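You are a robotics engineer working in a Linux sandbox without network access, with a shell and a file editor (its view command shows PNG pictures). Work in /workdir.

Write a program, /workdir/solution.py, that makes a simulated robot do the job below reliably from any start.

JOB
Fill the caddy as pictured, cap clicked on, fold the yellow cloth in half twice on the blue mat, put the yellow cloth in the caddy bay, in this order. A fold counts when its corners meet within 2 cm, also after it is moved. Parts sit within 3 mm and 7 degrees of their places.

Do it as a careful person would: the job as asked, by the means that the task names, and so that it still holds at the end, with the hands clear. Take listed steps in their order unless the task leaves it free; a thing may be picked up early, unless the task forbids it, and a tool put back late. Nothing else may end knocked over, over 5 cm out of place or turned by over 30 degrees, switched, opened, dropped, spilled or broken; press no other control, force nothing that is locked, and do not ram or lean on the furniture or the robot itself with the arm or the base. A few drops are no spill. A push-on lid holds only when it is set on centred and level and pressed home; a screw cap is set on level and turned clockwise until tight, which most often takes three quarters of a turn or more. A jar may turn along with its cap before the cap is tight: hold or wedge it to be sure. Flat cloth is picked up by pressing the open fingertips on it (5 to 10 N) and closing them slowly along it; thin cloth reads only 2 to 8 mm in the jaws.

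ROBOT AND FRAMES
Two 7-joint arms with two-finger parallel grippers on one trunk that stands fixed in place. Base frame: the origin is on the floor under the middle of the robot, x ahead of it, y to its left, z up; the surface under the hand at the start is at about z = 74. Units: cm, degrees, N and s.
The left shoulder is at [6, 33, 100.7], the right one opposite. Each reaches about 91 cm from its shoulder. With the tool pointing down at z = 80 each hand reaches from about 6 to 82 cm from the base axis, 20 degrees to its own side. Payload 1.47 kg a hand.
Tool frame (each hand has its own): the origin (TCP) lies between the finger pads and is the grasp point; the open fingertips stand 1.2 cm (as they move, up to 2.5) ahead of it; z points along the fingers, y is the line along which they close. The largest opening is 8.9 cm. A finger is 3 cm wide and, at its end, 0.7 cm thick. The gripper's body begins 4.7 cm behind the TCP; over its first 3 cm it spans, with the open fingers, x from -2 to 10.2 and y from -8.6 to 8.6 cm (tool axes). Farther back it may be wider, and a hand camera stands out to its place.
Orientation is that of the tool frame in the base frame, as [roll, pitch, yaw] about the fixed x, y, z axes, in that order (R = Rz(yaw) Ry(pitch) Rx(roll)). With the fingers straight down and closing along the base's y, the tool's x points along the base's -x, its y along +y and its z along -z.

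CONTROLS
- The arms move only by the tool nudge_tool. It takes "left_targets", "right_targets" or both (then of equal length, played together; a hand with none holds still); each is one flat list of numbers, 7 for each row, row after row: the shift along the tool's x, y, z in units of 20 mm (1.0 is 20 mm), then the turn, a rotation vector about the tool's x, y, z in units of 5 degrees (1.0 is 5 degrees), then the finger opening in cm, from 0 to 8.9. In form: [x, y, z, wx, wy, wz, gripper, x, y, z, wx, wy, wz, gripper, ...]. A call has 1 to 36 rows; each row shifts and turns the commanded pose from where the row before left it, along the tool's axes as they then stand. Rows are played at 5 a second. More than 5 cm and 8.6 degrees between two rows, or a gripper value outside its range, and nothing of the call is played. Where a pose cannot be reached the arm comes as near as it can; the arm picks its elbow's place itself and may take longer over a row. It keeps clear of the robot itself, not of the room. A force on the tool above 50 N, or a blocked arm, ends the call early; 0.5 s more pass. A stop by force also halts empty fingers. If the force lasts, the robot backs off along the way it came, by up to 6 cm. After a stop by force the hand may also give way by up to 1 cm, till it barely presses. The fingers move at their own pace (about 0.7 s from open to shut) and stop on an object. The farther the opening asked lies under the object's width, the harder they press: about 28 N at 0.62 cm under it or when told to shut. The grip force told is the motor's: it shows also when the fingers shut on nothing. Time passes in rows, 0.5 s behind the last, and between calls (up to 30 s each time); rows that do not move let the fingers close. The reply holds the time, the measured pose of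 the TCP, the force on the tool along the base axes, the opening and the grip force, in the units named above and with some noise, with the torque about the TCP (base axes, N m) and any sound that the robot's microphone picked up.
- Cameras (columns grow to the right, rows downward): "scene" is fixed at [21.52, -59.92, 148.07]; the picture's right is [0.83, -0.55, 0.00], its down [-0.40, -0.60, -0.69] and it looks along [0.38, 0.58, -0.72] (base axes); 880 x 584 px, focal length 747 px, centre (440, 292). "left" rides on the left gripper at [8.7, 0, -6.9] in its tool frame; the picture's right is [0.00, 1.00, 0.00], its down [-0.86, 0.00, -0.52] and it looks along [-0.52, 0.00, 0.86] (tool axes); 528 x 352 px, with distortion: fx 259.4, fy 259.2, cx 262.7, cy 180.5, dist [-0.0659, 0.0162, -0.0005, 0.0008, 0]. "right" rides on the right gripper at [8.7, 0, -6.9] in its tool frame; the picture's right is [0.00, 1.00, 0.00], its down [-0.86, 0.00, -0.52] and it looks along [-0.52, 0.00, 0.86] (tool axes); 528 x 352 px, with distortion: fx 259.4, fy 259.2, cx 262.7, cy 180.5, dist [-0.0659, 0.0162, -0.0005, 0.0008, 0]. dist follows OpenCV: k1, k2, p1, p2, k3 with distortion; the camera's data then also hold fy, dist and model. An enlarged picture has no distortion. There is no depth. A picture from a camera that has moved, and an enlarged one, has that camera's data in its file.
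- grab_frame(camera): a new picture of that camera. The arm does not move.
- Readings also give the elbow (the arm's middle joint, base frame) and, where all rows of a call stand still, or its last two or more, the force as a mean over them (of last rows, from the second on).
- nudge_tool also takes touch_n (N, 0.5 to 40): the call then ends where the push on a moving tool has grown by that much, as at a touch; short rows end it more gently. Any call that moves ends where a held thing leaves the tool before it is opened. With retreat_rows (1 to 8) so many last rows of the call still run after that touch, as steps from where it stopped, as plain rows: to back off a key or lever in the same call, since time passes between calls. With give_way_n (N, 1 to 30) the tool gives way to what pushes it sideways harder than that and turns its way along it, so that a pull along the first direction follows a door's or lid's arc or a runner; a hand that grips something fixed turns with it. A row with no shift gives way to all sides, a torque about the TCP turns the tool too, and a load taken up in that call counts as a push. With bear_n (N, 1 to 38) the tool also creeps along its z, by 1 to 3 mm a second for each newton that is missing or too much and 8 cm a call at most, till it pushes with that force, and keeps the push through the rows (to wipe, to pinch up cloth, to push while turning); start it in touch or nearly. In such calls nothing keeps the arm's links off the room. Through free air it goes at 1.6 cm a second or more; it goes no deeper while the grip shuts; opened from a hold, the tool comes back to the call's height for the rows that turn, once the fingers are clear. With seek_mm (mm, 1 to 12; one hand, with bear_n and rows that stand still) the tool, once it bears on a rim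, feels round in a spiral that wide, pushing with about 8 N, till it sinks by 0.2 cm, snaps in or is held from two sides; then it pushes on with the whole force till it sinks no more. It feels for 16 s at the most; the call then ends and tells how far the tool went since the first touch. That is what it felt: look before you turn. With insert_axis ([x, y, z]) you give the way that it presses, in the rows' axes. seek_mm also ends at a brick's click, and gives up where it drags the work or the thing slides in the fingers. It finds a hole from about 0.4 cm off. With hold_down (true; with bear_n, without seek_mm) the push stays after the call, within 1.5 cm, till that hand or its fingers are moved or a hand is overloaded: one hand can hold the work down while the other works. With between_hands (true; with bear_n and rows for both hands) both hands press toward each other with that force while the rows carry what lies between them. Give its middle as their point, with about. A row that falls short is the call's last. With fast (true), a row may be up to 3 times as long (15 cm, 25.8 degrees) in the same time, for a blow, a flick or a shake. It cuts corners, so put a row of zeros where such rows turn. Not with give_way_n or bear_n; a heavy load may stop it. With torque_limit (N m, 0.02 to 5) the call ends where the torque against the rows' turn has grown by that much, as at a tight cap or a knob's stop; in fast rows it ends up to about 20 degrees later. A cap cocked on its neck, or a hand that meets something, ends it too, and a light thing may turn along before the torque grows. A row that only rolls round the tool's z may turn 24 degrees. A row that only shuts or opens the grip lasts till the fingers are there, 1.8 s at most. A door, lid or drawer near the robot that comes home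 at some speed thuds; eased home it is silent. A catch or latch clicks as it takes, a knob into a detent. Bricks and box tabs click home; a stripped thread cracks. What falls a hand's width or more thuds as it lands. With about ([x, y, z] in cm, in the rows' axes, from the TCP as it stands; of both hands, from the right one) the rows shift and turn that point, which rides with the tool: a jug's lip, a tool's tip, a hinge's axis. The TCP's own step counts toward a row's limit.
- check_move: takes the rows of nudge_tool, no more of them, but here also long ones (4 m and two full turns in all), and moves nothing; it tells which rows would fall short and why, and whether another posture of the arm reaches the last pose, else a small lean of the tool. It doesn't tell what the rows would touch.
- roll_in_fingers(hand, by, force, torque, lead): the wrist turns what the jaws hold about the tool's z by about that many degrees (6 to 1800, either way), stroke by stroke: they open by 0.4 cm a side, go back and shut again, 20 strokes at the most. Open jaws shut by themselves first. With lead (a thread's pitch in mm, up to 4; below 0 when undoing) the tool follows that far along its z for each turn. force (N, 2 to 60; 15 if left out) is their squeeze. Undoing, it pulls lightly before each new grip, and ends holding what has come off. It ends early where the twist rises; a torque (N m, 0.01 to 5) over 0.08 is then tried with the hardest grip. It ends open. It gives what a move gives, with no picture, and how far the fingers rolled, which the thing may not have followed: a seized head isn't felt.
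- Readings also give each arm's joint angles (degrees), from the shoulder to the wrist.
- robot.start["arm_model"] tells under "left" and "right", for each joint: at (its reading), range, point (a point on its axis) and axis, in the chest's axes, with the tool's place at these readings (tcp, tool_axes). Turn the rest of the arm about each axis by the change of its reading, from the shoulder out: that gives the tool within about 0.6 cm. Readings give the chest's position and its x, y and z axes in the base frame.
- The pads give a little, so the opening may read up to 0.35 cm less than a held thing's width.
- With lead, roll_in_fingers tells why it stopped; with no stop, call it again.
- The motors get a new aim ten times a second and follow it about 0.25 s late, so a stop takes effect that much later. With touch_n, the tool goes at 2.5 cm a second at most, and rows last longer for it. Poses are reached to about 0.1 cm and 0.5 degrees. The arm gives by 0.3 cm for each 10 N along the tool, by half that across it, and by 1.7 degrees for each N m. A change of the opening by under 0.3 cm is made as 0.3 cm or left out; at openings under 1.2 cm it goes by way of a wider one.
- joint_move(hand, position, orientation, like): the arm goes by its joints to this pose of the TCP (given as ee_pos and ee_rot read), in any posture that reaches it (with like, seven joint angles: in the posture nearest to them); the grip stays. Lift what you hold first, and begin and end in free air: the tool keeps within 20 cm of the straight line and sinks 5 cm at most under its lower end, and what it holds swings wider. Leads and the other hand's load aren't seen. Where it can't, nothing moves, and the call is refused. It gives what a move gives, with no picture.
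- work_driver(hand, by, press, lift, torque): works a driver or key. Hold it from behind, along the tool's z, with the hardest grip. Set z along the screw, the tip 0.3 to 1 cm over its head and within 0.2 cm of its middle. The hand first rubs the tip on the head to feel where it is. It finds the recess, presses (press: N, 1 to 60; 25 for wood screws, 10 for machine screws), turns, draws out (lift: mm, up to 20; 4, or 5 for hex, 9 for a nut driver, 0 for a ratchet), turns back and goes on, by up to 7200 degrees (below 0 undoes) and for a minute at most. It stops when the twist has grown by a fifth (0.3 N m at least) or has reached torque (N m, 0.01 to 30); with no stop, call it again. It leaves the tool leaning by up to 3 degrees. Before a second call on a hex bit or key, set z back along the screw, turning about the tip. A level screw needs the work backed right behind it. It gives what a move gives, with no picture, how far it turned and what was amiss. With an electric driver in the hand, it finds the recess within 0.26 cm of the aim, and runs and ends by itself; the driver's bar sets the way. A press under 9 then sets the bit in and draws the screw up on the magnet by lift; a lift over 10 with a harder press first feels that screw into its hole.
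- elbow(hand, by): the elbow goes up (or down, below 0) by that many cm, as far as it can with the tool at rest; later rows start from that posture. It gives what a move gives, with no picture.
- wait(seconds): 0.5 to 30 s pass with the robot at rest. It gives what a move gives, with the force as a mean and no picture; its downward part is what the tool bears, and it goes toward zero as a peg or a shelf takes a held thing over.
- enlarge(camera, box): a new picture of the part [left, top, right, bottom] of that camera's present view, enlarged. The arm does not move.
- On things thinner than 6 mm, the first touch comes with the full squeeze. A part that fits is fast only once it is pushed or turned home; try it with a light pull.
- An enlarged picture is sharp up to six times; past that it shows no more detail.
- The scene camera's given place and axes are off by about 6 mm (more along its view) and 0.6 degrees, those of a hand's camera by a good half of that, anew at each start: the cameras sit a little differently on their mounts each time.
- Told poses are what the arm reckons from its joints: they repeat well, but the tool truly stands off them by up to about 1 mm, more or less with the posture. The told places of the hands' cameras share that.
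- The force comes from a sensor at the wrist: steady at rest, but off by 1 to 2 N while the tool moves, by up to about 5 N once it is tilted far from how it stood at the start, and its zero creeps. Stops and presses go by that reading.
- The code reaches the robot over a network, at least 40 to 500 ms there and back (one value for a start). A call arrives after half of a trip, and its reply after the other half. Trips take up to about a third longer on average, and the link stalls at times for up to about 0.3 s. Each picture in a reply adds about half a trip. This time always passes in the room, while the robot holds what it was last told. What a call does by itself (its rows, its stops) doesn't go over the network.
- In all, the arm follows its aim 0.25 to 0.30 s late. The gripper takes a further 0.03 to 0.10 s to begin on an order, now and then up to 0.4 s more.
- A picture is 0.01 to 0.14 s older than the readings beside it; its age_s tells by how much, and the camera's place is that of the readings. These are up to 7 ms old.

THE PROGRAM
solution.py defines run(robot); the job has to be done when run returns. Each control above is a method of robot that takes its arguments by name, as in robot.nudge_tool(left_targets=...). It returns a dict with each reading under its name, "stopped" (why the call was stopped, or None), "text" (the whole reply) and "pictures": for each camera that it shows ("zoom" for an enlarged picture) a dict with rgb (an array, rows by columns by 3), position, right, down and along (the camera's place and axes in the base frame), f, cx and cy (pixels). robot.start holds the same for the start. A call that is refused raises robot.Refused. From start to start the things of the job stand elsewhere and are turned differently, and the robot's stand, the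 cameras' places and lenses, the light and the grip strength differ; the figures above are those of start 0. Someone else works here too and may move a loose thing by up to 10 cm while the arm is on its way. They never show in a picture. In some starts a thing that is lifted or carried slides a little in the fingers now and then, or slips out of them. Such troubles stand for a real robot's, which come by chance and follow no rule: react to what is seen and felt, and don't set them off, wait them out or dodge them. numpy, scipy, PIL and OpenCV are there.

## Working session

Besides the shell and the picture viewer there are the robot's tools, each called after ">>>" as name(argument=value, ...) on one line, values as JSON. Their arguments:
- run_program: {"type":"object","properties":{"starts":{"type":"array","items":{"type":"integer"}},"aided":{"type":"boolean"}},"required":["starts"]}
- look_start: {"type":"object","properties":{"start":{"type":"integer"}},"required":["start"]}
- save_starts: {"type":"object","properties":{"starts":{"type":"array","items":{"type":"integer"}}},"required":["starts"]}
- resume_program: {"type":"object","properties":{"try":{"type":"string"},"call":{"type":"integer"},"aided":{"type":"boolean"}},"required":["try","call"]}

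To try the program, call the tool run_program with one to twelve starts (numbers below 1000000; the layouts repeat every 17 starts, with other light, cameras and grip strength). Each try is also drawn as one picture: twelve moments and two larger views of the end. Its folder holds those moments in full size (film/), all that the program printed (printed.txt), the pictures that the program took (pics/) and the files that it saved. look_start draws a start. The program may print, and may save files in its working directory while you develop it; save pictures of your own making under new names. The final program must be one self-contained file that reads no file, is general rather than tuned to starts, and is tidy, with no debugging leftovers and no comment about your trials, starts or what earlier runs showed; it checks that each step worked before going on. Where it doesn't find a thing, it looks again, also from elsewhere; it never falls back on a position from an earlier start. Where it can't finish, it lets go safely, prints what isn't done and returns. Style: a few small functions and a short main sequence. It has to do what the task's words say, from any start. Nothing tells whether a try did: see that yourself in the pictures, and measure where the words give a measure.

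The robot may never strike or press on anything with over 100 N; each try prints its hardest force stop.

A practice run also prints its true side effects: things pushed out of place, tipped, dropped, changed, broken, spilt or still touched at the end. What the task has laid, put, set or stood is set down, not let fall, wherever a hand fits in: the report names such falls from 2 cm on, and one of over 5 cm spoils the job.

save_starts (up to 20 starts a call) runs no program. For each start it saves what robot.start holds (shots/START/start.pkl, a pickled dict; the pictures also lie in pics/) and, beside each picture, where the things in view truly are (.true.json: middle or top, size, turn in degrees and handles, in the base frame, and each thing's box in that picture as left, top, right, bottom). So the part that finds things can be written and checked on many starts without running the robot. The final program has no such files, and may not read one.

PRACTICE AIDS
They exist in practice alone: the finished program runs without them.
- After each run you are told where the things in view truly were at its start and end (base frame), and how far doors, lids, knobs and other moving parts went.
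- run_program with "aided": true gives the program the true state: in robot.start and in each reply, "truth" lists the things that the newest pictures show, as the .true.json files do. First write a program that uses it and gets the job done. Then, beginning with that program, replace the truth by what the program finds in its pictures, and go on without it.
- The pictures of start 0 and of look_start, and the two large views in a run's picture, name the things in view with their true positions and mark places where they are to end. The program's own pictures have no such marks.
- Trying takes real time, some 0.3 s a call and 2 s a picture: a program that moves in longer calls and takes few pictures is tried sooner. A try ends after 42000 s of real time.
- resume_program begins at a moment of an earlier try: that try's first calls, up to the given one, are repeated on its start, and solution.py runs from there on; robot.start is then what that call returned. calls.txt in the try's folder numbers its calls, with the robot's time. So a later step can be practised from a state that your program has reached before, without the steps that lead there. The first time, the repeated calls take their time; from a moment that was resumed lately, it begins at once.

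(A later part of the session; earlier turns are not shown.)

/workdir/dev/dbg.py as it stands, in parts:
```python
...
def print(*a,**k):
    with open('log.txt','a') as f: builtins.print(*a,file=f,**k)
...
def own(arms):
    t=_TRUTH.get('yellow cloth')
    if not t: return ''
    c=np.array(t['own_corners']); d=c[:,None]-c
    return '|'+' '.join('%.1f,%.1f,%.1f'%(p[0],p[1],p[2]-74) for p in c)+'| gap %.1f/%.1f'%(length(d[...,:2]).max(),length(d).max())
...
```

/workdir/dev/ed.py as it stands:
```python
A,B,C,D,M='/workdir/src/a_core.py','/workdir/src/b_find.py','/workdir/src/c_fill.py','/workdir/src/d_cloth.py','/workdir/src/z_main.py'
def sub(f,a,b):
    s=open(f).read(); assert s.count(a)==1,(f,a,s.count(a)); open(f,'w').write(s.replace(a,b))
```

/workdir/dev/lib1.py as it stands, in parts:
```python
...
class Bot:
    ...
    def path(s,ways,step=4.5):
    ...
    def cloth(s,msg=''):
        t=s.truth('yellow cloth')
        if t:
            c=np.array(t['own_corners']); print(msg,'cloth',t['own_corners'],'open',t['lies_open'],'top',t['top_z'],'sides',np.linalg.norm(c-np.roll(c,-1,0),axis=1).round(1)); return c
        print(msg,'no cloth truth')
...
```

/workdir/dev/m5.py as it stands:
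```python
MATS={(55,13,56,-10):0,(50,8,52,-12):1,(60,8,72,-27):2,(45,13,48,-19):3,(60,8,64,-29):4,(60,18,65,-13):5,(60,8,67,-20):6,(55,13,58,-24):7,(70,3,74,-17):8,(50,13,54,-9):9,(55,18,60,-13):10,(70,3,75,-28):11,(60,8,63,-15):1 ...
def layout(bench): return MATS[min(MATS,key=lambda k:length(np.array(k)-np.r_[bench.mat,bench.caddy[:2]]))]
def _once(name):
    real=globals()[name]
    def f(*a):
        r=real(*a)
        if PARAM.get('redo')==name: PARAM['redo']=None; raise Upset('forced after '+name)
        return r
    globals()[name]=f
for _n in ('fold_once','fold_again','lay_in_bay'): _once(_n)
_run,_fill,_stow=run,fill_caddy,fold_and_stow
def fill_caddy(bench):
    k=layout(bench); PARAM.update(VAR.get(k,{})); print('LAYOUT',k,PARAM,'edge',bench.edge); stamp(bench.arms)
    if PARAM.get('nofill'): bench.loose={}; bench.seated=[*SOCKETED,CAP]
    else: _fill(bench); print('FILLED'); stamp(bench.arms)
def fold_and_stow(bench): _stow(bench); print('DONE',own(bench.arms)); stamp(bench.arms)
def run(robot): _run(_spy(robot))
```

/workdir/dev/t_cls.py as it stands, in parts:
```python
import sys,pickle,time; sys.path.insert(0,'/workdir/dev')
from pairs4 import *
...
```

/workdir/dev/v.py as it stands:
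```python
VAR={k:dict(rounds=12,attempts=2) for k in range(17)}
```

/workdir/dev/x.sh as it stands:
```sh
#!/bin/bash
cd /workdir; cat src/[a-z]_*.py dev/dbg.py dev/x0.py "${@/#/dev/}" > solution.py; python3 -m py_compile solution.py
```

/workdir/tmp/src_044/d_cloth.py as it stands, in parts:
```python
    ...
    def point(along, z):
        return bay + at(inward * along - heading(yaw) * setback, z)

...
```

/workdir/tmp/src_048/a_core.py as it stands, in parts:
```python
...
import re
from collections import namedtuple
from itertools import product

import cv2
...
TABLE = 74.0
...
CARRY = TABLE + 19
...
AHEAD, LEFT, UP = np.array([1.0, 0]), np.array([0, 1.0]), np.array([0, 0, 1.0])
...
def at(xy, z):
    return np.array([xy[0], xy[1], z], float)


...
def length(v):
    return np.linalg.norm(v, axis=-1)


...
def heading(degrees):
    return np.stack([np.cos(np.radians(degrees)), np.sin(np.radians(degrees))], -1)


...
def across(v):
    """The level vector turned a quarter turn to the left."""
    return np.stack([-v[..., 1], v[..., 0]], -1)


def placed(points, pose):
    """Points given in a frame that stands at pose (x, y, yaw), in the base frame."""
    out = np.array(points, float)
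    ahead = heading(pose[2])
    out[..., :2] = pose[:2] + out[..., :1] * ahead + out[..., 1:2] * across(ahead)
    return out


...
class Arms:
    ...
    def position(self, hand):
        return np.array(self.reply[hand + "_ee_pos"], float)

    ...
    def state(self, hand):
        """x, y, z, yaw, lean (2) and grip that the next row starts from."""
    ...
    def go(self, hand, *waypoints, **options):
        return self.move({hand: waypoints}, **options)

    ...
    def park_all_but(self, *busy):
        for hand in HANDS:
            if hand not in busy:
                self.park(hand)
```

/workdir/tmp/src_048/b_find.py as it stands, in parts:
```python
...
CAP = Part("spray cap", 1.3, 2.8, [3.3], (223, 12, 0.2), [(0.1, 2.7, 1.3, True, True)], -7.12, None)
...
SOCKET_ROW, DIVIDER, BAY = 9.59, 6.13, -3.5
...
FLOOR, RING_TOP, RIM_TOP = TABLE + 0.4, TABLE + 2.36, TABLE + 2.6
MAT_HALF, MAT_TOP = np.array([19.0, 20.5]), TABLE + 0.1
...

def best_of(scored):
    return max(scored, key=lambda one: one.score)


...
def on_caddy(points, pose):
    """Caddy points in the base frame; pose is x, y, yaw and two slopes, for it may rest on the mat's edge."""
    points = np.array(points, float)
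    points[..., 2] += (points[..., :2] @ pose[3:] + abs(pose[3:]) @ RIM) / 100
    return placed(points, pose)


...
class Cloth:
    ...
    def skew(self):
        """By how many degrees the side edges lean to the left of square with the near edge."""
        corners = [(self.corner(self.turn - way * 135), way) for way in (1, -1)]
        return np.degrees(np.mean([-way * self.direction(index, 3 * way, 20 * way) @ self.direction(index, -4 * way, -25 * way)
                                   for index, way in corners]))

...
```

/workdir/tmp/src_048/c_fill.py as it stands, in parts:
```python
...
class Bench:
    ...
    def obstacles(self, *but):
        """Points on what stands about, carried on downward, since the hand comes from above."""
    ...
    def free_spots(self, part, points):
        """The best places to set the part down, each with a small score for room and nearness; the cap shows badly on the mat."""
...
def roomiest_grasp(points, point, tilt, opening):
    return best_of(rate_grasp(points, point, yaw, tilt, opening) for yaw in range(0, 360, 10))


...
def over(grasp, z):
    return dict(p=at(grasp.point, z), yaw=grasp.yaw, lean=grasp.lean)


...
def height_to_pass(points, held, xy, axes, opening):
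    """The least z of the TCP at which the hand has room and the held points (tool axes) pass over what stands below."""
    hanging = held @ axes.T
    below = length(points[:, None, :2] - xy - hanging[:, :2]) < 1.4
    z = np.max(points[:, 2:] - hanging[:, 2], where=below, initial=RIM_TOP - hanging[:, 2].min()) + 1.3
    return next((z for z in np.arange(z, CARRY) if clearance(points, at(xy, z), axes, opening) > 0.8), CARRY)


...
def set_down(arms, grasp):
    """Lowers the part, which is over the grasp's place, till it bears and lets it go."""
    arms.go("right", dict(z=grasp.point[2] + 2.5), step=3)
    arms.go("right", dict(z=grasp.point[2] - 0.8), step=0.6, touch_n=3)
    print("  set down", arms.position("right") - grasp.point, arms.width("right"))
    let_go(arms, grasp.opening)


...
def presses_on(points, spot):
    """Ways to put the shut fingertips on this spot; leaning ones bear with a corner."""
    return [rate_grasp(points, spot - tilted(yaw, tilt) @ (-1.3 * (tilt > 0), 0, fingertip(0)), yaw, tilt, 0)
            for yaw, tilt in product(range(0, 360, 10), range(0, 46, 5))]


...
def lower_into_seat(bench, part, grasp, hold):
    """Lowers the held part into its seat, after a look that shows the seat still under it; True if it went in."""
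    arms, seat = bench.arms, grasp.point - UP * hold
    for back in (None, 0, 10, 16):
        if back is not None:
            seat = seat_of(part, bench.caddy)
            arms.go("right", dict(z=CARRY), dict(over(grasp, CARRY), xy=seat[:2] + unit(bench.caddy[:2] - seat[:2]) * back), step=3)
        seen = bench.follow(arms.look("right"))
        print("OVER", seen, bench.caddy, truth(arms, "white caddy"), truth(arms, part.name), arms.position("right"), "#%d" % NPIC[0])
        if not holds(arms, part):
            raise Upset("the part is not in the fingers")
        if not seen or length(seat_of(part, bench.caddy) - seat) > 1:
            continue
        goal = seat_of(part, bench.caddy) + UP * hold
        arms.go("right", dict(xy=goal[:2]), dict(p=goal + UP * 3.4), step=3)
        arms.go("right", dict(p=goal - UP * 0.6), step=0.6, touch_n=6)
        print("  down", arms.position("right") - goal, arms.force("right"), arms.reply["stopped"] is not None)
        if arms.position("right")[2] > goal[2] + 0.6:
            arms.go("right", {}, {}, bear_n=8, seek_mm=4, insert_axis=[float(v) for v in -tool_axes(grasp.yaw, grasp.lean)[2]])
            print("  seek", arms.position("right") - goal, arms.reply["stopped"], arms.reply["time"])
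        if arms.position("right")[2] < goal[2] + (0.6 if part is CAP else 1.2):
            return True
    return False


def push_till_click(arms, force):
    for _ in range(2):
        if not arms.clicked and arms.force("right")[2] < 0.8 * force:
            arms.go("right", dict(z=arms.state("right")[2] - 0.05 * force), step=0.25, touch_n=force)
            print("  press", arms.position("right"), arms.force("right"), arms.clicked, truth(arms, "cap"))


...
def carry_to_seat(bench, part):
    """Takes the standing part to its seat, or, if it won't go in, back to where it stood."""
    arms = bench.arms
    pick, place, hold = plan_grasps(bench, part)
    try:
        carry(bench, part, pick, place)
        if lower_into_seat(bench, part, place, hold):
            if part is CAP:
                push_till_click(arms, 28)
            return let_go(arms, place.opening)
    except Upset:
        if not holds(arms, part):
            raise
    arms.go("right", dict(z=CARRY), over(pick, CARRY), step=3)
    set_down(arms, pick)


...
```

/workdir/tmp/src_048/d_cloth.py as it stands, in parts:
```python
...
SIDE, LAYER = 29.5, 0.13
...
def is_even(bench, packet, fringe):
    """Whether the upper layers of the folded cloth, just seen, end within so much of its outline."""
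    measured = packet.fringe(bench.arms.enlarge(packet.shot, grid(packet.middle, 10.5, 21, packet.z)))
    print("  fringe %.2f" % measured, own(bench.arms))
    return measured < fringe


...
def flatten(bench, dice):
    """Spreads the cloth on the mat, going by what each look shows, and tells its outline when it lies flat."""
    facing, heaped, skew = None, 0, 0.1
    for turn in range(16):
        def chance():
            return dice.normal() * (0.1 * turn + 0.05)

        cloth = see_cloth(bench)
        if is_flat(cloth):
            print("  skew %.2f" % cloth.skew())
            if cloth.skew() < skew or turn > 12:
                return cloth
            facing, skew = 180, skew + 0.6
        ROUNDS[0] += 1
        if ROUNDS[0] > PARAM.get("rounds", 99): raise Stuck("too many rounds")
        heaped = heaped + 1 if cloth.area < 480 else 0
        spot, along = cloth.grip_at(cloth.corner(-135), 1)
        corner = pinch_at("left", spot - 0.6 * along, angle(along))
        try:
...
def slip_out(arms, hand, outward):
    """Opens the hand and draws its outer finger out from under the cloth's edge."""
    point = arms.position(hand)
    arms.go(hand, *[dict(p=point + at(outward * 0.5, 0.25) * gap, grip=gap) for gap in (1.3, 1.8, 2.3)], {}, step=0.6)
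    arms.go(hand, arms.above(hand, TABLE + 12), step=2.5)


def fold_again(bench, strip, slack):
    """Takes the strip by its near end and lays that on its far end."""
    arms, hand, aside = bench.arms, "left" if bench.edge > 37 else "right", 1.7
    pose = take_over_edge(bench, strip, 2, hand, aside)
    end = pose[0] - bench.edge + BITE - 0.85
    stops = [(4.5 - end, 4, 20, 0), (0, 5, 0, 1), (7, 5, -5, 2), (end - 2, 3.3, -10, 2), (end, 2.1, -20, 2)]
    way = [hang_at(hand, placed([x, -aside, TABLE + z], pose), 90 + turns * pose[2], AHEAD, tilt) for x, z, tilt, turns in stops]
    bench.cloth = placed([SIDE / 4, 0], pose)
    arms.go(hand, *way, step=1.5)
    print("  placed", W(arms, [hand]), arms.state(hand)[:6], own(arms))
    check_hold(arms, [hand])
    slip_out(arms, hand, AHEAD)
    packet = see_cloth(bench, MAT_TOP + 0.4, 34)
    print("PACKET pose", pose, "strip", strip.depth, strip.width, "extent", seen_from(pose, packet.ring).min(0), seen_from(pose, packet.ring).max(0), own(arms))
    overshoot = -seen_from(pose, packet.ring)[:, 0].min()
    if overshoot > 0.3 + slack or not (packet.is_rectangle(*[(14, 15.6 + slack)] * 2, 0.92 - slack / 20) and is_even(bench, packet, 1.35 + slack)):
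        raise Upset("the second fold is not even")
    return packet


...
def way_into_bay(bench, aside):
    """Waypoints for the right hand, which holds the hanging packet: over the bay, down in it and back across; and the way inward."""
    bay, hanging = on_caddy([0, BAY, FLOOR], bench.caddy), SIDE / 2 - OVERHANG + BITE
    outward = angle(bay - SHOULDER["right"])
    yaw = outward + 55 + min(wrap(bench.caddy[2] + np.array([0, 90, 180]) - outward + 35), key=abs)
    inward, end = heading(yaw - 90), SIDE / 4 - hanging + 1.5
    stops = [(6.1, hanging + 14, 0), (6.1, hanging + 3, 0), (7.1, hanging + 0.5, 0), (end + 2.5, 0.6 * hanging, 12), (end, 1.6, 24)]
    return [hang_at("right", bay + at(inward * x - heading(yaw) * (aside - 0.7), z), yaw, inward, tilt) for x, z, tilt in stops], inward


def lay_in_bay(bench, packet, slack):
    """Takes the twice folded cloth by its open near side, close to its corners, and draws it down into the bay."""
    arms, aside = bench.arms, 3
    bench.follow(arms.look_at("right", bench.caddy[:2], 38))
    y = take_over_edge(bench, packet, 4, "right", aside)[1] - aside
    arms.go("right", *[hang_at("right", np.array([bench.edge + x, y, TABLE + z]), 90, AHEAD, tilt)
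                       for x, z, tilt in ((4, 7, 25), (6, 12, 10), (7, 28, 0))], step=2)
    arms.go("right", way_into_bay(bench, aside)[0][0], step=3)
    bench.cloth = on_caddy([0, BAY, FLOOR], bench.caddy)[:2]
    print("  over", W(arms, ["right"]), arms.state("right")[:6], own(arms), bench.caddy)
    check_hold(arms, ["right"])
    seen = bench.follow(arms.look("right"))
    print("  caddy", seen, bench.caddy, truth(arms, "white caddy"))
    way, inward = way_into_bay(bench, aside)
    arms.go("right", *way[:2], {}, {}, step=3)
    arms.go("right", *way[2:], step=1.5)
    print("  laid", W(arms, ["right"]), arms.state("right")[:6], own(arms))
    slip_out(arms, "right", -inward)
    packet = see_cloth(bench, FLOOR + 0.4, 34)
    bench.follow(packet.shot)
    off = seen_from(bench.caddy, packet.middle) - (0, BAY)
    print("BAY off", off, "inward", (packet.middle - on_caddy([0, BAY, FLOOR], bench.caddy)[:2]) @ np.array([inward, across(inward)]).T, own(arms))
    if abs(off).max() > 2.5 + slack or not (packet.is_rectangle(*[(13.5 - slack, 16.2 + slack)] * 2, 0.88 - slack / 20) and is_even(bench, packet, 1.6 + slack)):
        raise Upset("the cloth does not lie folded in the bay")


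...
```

```bash
cd /workdir; sed -n '/^FOLD1/,$p' runs/048_start53/log.txt | sed -E 's/ +/ /g' | cut -c1-230 | head -30; echo; grep -h "^PACKET" runs/04[568]_*/log.txt | sed -E 's/.*\|(.*)\|/\1/' | tr ' ' '\n' | awk -F, 'NF==3{printf "%s ",$3; if(++n%4==0) printf "| "}'
```

```text
FOLD1 {'left': Pinch(spot=array([58.77, 20.6 ]), yaw=89.58346411893767, lean=array([0., 0.])), 'right': Pinch(spot=array([57.57, -5.15]), yaw=88.75015112008643, lean=array([0., 0.]))}
 pinched l w0.27 f6 Fz-0 r w0.27 f10 Fz-0 |69.4,19.3,2.5 64.8,-6.7,0.9 44.4,-6.6,0.7 45.8,22.4,0.2| gap 36.0/36.0
 hangs |69.5,-1.3,2.5 41.8,-1.4,1.3 41.5,-0.6,1.2 70.2,-1.8,1.7| gap 28.7/28.7
 SEE [55.99 9.87] area 423 w 14.51 d 30.18 full 0.967 turn 0.2 |69.4,3.2,0.4 41.8,2.4,0.5 41.4,2.7,0.2 70.7,3.0,0.4| gap 29.3/29.3 381.9 10:28 #46
SLIDE [55.99 9.87] 0.2268802970647812 [52.32 9.87] -0.2268802970647812 [56.12 9.88 76.18 90.1 0.2 0.2 ]
 SEE [52.45 9.72] area 421 w 14.70 d 30.03 full 0.954 turn 0.0 |65.9,3.2,0.4 38.6,2.3,-0.1 38.3,2.6,-0.6 67.2,3.0,0.4| gap 28.9/28.9 403.0 10:29 #47
EDGE left 8.021931457519532 45 |65.9,3.2,0.4 38.6,2.3,-0.1 38.3,2.6,-0.6 67.2,3.0,0.4| gap 28.9/28.9
 under [0.4 1. 1.1] |65.9,3.2,0.4 38.5,2.4,1.2 38.1,2.7,0.7 67.2,3.0,0.4| gap 29.1/29.1
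 gripped l w0.27 f28 Fz1 |65.9,3.2,0.4 38.8,2.4,1.6 38.3,2.7,1.4 67.2,3.0,0.4| gap 28.9/28.9
 freed l w0.27 f28 Fz1 |65.9,3.2,0.4 40.5,2.7,4.3 39.4,3.5,3.7 67.2,3.0,0.4| gap 27.8/28.0
 placed l w0.24 f28 Fz-0 [64.95 7.95 78.51 89.89 -7.8 -0.19] |66.1,3.2,0.4 65.9,2.6,3.0 64.0,2.7,3.8 67.2,3.0,0.3| gap 3.2/4.8
 SEE [60.19 9.77] area 208 w 14.80 d 14.47 full 0.973 turn -0.5 |66.1,3.2,0.4 66.6,2.6,2.6 65.7,2.8,3.4 67.2,3.0,0.3| gap 1.5/3.4 438.4 10:32 #48
PACKET pose [52.38 9.72 0. ] strip 30.182248809525035 14.511589363107774 extent [ 0.58 -7.4 ] [15.08 7.4 ] |66.1,3.2,0.4 66.6,2.6,2.6 65.7,2.8,3.4 67.2,3.0,0.3| gap 1.5/3.4
 fringe 1.02 |66.1,3.2,0.4 66.6,2.6,2.6 65.7,2.8,3.4 67.2,3.0,0.3| gap 1.5/3.4
SLIDE [60.19 9.77] -0.46196746826171875 [50.72 11.27] -89.53803253173828 [60.4 9.75 76.36 89.6 -0.1 -0.3 ]
 SEE [50.62 11.37] area 210 w 14.40 d 15.00 full 0.974 turn 0.0 |44.1,5.1,0.4 43.4,4.6,2.1 43.6,5.4,3.1 44.0,3.9,0.3| gap 1.6/3.2 461.7 10:33 #49
SLIDE [50.62 11.37] 0.0 [44.95 11.37] -0.0 [50.52 11.4 76.34 89.7 -0.2 -0.1 ]
 SEE [45.03 11.29] area 212 w 14.56 d 15.13 full 0.964 turn 1.4 |38.8,4.9,-0.2 37.9,4.3,1.5 38.0,5.1,2.5 38.7,3.8,-0.2| gap 1.5/3.1 484.5 10:35 #51
EDGE right 8.118999409323722 45 |38.8,4.9,-0.2 37.9,4.3,1.5 38.0,5.1,2.5 38.7,3.8,-0.2| gap 1.5/3.1
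 under [-0.4 1.4 2.2] |38.6,4.2,0.4 38.1,4.2,2.2 38.7,5.0,3.4 38.6,4.1,0.1| gap 1.0/3.4
 gripped r w0.44 f28 Fz3 |39.2,3.9,2.1 38.5,4.3,2.9 39.0,5.0,3.5 38.8,4.0,1.2| gap 1.1/2.5
 freed r w0.44 f28 Fz2 |41.4,3.9,5.1 40.7,4.3,5.9 41.1,5.0,6.4 41.0,4.0,4.2| gap 1.1/2.4
 over r w0.44 f28 Fz0 [ 72.32 -32.73 104.27 -0.31 11.1 -0.16] |68.6,-32.2,28.0 68.7,-33.2,29.1 69.3,-33.8,29.3 68.8,-32.1,27.7| gap 1.8/2.4 [ 71.66 -26.68 89.9 0.14 -0.73]
 caddy True [ 71.65 -26.81 89.88 0. 0. ] [[71.6, -26.8, 75.3], 90.0, 0]
 laid r w0.44 f28 Fz2 [ 72.53 -21.42 78.36 -0.23 6.59 -23.03] |68.6,-21.5,2.5 68.8,-22.0,3.6 69.5,-22.7,4.1 69.2,-21.1,1.9| gap 1.6/2.7
 SEE [ 75.64 -27.28] area 211 w 14.94 d 14.67 full 0.965 turn -1.5 |68.6,-20.2,0.7 68.7,-20.2,1.5 69.3,-20.3,2.2 68.6,-20.1,0.5| gap 0.7/1.8 517.1 10:38 #53
BAY off [-0.6 -0.44] inward [0.6 0.44] |68.6,-20.2,0.7 68.7,-20.2,1.5 69.3,-20.3,2.2 68.6,-20.1,0.5| gap 0.7/1.8
 fringe 0.68 |68.6,-20.2,0.7 68.7,-20.2,1.5 69.3,-20.3,2.2 68.6,-20.1,0.5| gap 0.7/1.8
DONE |68.6,-20.2,0.7 68.7,-20.2,1.5 69.3,-20.3,2.2 68.6,-20.1,0.5| gap 0.7/1.8
## sim 517.1 10:38:38

0.4 1.0 0.2 0.3 | 0.4 0.7 0.8 0.2 | 1.3 0.8 0.4 0.2 | 0.8 0.6 0.4 0.2 | 0.4 0.8 1.3 0.2 | 0.8 1.2 0.2 0.7 | 0.5 0.7 0.9 0.2 | 0.4 0.7 1.0 0.2 | 0.4 0.7 0.9 0.2 | 0.3 0.8 0.4 0.3 | 0.5 0.4 0.2 1.6 | 0.3 1.3 0.2 0.3 | 0.2 0.9 0.7 0.3 | 0.3 0.8 1.1 0.2 | 1.9 1.0 1.7 2.4 | 2.5 1.9 0.6 1.7 | 0.4 1.0 1.6 0.3 | 0.8 0.7 0.5 0.2 | 0.8 0.6 0.4 0.2 | 0.3 0.8 0.2 0.4 | 0.6 1.1 0.9 0.5 | 0.3 0.2 2.6 0.6 | 1.2 1.6 0.4 0.2 | 0.6 0.5 1.0 0.9 | 0.4 2.6 3.4 0.3 | 0.5 0.8 1.0 0.2 | 1.0 0.4 0.3 0.2 | 0.5 0.9 1.4 0.3 | 0.4 0.7 1.1 0.2 | 0.4 0.7 1.2 0.2 | 0.8 0.6 0.2 0.2 | 0.4 0.7 1.2 0.2 | 
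```

```bash
cd /workdir; cat > tmp/e.py <<'E'
import sys; sys.path.insert(0,'/workdir/dev')
from ed import *
sub(A,"from collections import namedtuple\n","from collections import namedtuple\nfrom contextlib import suppress\n")
sub(B,'''def best_of(scored):
    return max(scored, key=lambda one: one.score)''','''def best_of(scored, default=None):
    return max(scored, key=lambda one: one.score, default=default)''')
sub(C,"initial=RIM_TOP - hanging[:, 2].min()) + 1.3","initial=RIM_TOP - hanging[:, 2].min()) + 2")
sub(C,'''        if arms.position("right")[2] < goal[2] + (0.6 if part is CAP else 1.2):
            return True
    return False''','''        rest = arms.position("right")[2] - goal[2]
        if rest < (0.6 if part is CAP else 1.2):
            return rest > -0.42
    return False''')
sub(C,'''after a look that shows the seat still under it; True if it went in."""''','''after a look that shows the seat still under it; True if it comes to bear in there."""''')
sub(C,'''            arms.go("right", dict(z=arms.state("right")[2] - 0.05 * force), step=0.25, touch_n=force)
''','''            with suppress(Upset):
                arms.go("right", dict(z=arms.state("right")[2] - 0.05 * force), step=0.25, touch_n=force)
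''')
sub(C,'''def push_till_click(arms, force):
''','''def push_till_click(arms, force):
    """Pushes down with this force, or till the arm is blocked, unless the click has been heard."""
''')
sub(C,'''or, if it won't go in, back to where it stood."""''','''or, if it won't go in, to a free place."""''')
sub(C,'''    arms.go("right", dict(z=CARRY), over(pick, CARRY), step=3)
    set_down(arms, pick)''','''    points = bench.obstacles(part)
    aside = best_of((roomiest_grasp(points, spot + UP * hold, length(pick.lean), pick.opening)
                     for _, spot in bench.free_spots(part, points)[:5]), default=pick)
    print("ASIDE", aside)
    arms.go("right", dict(z=CARRY), over(aside, CARRY), step=3)
    set_down(arms, aside)''')
sub(D,"    for turn in range(16):","    for turn in range(24):")
sub(D,"return dice.normal() * (0.1 * turn + 0.05)","return dice.normal() * min(0.1 * turn + 0.05, 0.6)")
sub(D,"if cloth.skew() < skew or turn > 12:","if cloth.skew() < skew or turn > 18:")
sub(D,'''def fold_again(bench, strip, slack):''','''def pat_down(bench, spot):
    """Presses on the twice folded cloth at this spot near its corners, where the upper layers may stand up."""
    arms, press = bench.arms, best_of(presses_on(bench.obstacles(), spot + UP * 4 * LAYER))
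    print("PAT", press, own(arms))
    if press.score > 0:
        arms.park_all_but("right")
        arms.go("right", dict(over(press, TABLE + 16), grip=0), dict(z=press.point[2] + 2))
        arms.go("right", dict(p=press.point), {}, dict(z=press.point[2] + 2), step=1)
        print("  patted", own(arms))


def fold_again(bench, strip, slack):''')
sub(D,'''    slip_out(arms, hand, AHEAD)
''','''    slip_out(arms, hand, AHEAD)
    pat_down(bench, placed([SIDE / 2 - 2.5, 2.5 - SIDE / 4, MAT_TOP], pose))
''')
sub(D,'''    inward, end = heading(yaw - 90), SIDE / 4 - hanging + 1.5
    stops = [(6.1, hanging + 14, 0), (6.1, hanging + 3, 0), (7.1, hanging + 0.5, 0), (end + 2.5, 0.6 * hanging, 12), (end, 1.6, 24)]
''','''    inward, end = heading(yaw - 90), SIDE / 4 - hanging + 1.1
    stops = [(6.1, hanging + 14, 0), (6.1, hanging + 3, 0), (7, hanging + 1.2, 0), (8.5, hanging + 0.9, 0), (8.5, hanging + 0.3, 0),
             (3, hanging - 1, 8), (end + 2, 0.62 * hanging, 18), (end, 4.5, 26), (end, 1.6, 30)]
''')
sub(D,"over the bay, down in it and back across; and the way inward.","over the bay, down in it and taut back across; and the way inward.")
sub(D,'''    slip_out(arms, "right", -inward)
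''','''    slip_out(arms, "right", -inward)
    pat_down(bench, at(bench.cloth - (inward + across(inward)) * (SIDE / 4 - 2.7), FLOOR))
''')
sub(D,'''    way, inward = way_into_bay(bench, aside)
''','''    way, inward = way_into_bay(bench, aside)
    bench.cloth = on_caddy([0, BAY, FLOOR], bench.caddy)[:2]
''')
sub(D,"is_even(bench, packet, 1.6 + slack)","is_even(bench, packet, 1.2 + slack)")
E
python3 tmp/e.py; echo 'VAR={k:dict(rounds=16,attempts=2) for k in range(17)}' > dev/v.py; sed -n '/^def lay_in_bay/,/^def fold_and_stow/p' src/d_cloth.py; python3 - <<'E'
import numpy as np
# corner check for start 58: yaw 0.26 -> inward (0,-1); across(inward) = (1,0); corner = bay - (inward+across)*4.7
print(np.array([61,-23.6])-(np.array([0,-1])+np.array([1,0]))*4.7,'true corner (54.8,-16.2)')
E
```

```text
def lay_in_bay(bench, packet, slack):
    """Takes the twice folded cloth by its open near side, close to its corners, and draws it down into the bay."""
    arms, aside = bench.arms, 3
    bench.follow(arms.look_at("right", bench.caddy[:2], 38))
    y = take_over_edge(bench, packet, 4, "right", aside)[1] - aside
    arms.go("right", *[hang_at("right", np.array([bench.edge + x, y, TABLE + z]), 90, AHEAD, tilt)
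                       for x, z, tilt in ((4, 7, 25), (6, 12, 10), (7, 28, 0))], step=2)
    arms.go("right", way_into_bay(bench, aside)[0][0], step=3)
    bench.cloth = on_caddy([0, BAY, FLOOR], bench.caddy)[:2]
    print("  over", W(arms, ["right"]), arms.state("right")[:6], own(arms), bench.caddy)
    check_hold(arms, ["right"])
    seen = bench.follow(arms.look("right"))
    print("  caddy", seen, bench.caddy, truth(arms, "white caddy"))
    way, inward = way_into_bay(bench, aside)
    bench.cloth = on_caddy([0, BAY, FLOOR], bench.caddy)[:2]
    arms.go("right", *way[:2], {}, {}, step=3)
    arms.go("right", *way[2:], step=1.5)
    print("  laid", W(arms, ["right"]), arms.state("right")[:6], own(arms))
    slip_out(arms, "right", -inward)
    pat_down(bench, at(bench.cloth - (inward + across(inward)) * (SIDE / 4 - 2.7), FLOOR))
    packet = see_cloth(bench, FLOOR + 0.4, 34)
    bench.follow(packet.shot)
    off = seen_from(bench.caddy, packet.middle) - (0, BAY)
    print("BAY off", off, "inward", (packet.middle - on_caddy([0, BAY, FLOOR], bench.caddy)[:2]) @ np.array([inward, across(inward)]).T, own(arms))
    if abs(off).max() > 2.5 + slack or not (packet.is_rectangle(*[(13.5 - slack, 16.2 + slack)] * 2, 0.88 - slack / 20) and is_even(bench, packet, 1.2 + slack)):
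        raise Upset("the cloth does not lie folded in the bay")


def fold_and_stow(bench):
[ 56.3 -18.9] true corner (54.8,-16.2)
```

```bash
cd /workdir; python3 - <<'E'
import sys; sys.path.insert(0,'/workdir/dev')
from ed import *
sub(D,'''[0][0], step=3)
    bench.cloth = on_caddy([0, BAY, FLOOR], bench.caddy)[:2]
''','''[0][0], step=3)
''')
E
dev/x.sh v.py m5.py; cat dev/dry.py | head -60; timeout 560 python3 dev/dry.py 2>&1 | tail -8 | cut -c1-200
```

```text
import sys,os; sys.path.insert(0,'/workdir/dev'); from mock import *
os.chdir('/workdir/tmp'); src=open('/workdir/solution.py').read().replace("with open('log.txt','a') as f: builtins.print(*a,file=f,**k)","pass")
g={}; exec(compile(src,'/workdir/solution.py','exec'),g)
import json; length=g['length']
def T(k):
    o={}
    for f in glob.glob(f'/workdir/shots/{k}/pics/*.true.json'):
        for t in json.load(open(f))['things']: o[t['name']]=t
    return o
def rect(c,d,w):
    o=g['Cloth'].__new__(g['Cloth']); P=np.array([(-d,-w),(d,-w),(d,w),(-d,w),(-d,-w)])/2+c
    o.ring=np.concatenate([np.linspace(a,b,int(np.linalg.norm(b-a)*10),endpoint=False) for a,b in zip(P,P[1:])]); o.area=d*w; o.shot=None; o._measure(); return o
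class M(Mock):
    low=(9,None)
    def nudge_tool(s,**k):
        rows={h:np.reshape(k[h+'_targets'],(-1,7)) for h in g['HANDS'] if k.get(h+'_targets')}
        for i in range(len(next(iter(rows.values())))):
            r=Mock.nudge_tool(s,**{h+'_targets':list(v[i]) for h,v in rows.items()}); s.t-=0.9
            for h in rows:
                c=g['clearance'](s.obs,np.array(s.r[h+'_ee_pos']),R.from_euler('xyz',s.r[h+'_ee_rot'],degrees=True).as_matrix(),rows[h][i,6])
                if c<s.low[0]: s.low=(round(c,1),h,np.round(s.r[h+'_ee_pos']))
        s.t+=0.9; return r
for k in range(17):
    t=T(k); m=M('034',0,0.3); arms=g['Arms'](m); b=g['Bench'].__new__(g['Bench']); b.arms=arms
    b.mat=np.array(t['blue mat']['top'][:2]); c=t['white caddy']; b.caddy=np.r_[c['centre'][:2],c['yaw'],0,0]; b.seated=[*g['SOCKETED'],g['CAP']]; b.loose={}; b.edge=b.mat[0]-20.5; b.follow=lambda s:True
    m.obs=b.obstacles()
    for h in g['HANDS']: arms.unwind(h,g['PARK'][h],0)
    w=g['work_place'](b); print('layout',k,w.round(1),'caddy yaw',c['yaw']); size=[29.8,14.7]; last=[None]
    def see(bench,z=0,distance=46):
        hand="left" if bench.cloth[1] > w[1] + 21 else "right"; arms.park_all_but(hand); arms.look_at(hand,bench.cloth,distance)
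        c=bench.cloth.copy()
        if last[0] is not None and abs(c[0]-b.edge-size[0]/2+1.9)<1: c[0]=b.edge+size[0]/2-1.9
        last[0]=c; return rect(c,*size)
    g['see_cloth']=see; g['is_even']=lambda *a:True
    def step(n):
        if m.low[0]<1.5: print('   ',n,'clearance',m.low)
        m.low=(9,None)
    flat=rect(w+(15,14.75),26.4,29.6); assert g['is_flat'](flat)
    for facing,cl in ((180,flat),(-90,rect(w+(14,14.75),26.4,26.4)),(-90,rect(np.r_[w[0]+14,max(w[1]+14.75,w[0]-33.3)],26.4,26.4)),(90,rect(w+(14,14.75),28,22))):
        p=g['plan_spread'](b,cl,facing,lambda:0)
        if p: g['spread'](b,*p,26.5)
        else: print('   no plan',facing)
        if p and facing==-90: print('    right-edge plan',[q.spot.round() for q in p[0].values()],[length(q.lean).round() for q in p[0].values()])
        step('spread')
    s=g['fold_once'](b,flat); step('fold1')
    fa=g['slip_out']
    def so(*a): size[0]=14.8; fa(*a)
    g['slip_out']=so
    p=g['fold_again'](b,s,0); g['slip_out']=fa; step('fold2'); p=g['turn_open_side'](b,p); step('turn'); g['lay_in_bay'](b,p,0); step('bay')
    print('   t',round(m.t))
    g['draw_out'](b,rect(b.cloth,14.8,14.8),lambda:0); step('fetch')
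    for h in g['HANDS']: arms.park(h)
    g['draw_out'](b,s,lambda:0); step('draw'); g['let_cloth_go'](b)
    spread clearance (0.5, 'right', array([66., 13., 78.]))
    right-edge plan [array([67., 16.]), array([43., 16.])] [0.0, 0.0]
    spread clearance (0.5, 'right', array([66., 13., 78.]))
    spread clearance (0.5, 'right', array([66., 13., 78.]))
    fold1 clearance (0.9, 'right', array([57., 14., 77.]))
    bay clearance (0.5, 'right', array([ 60., -12.,  79.]))
   t 264
    fetch clearance (1.0, 'right', array([ 61., -15.,  77.]))
```

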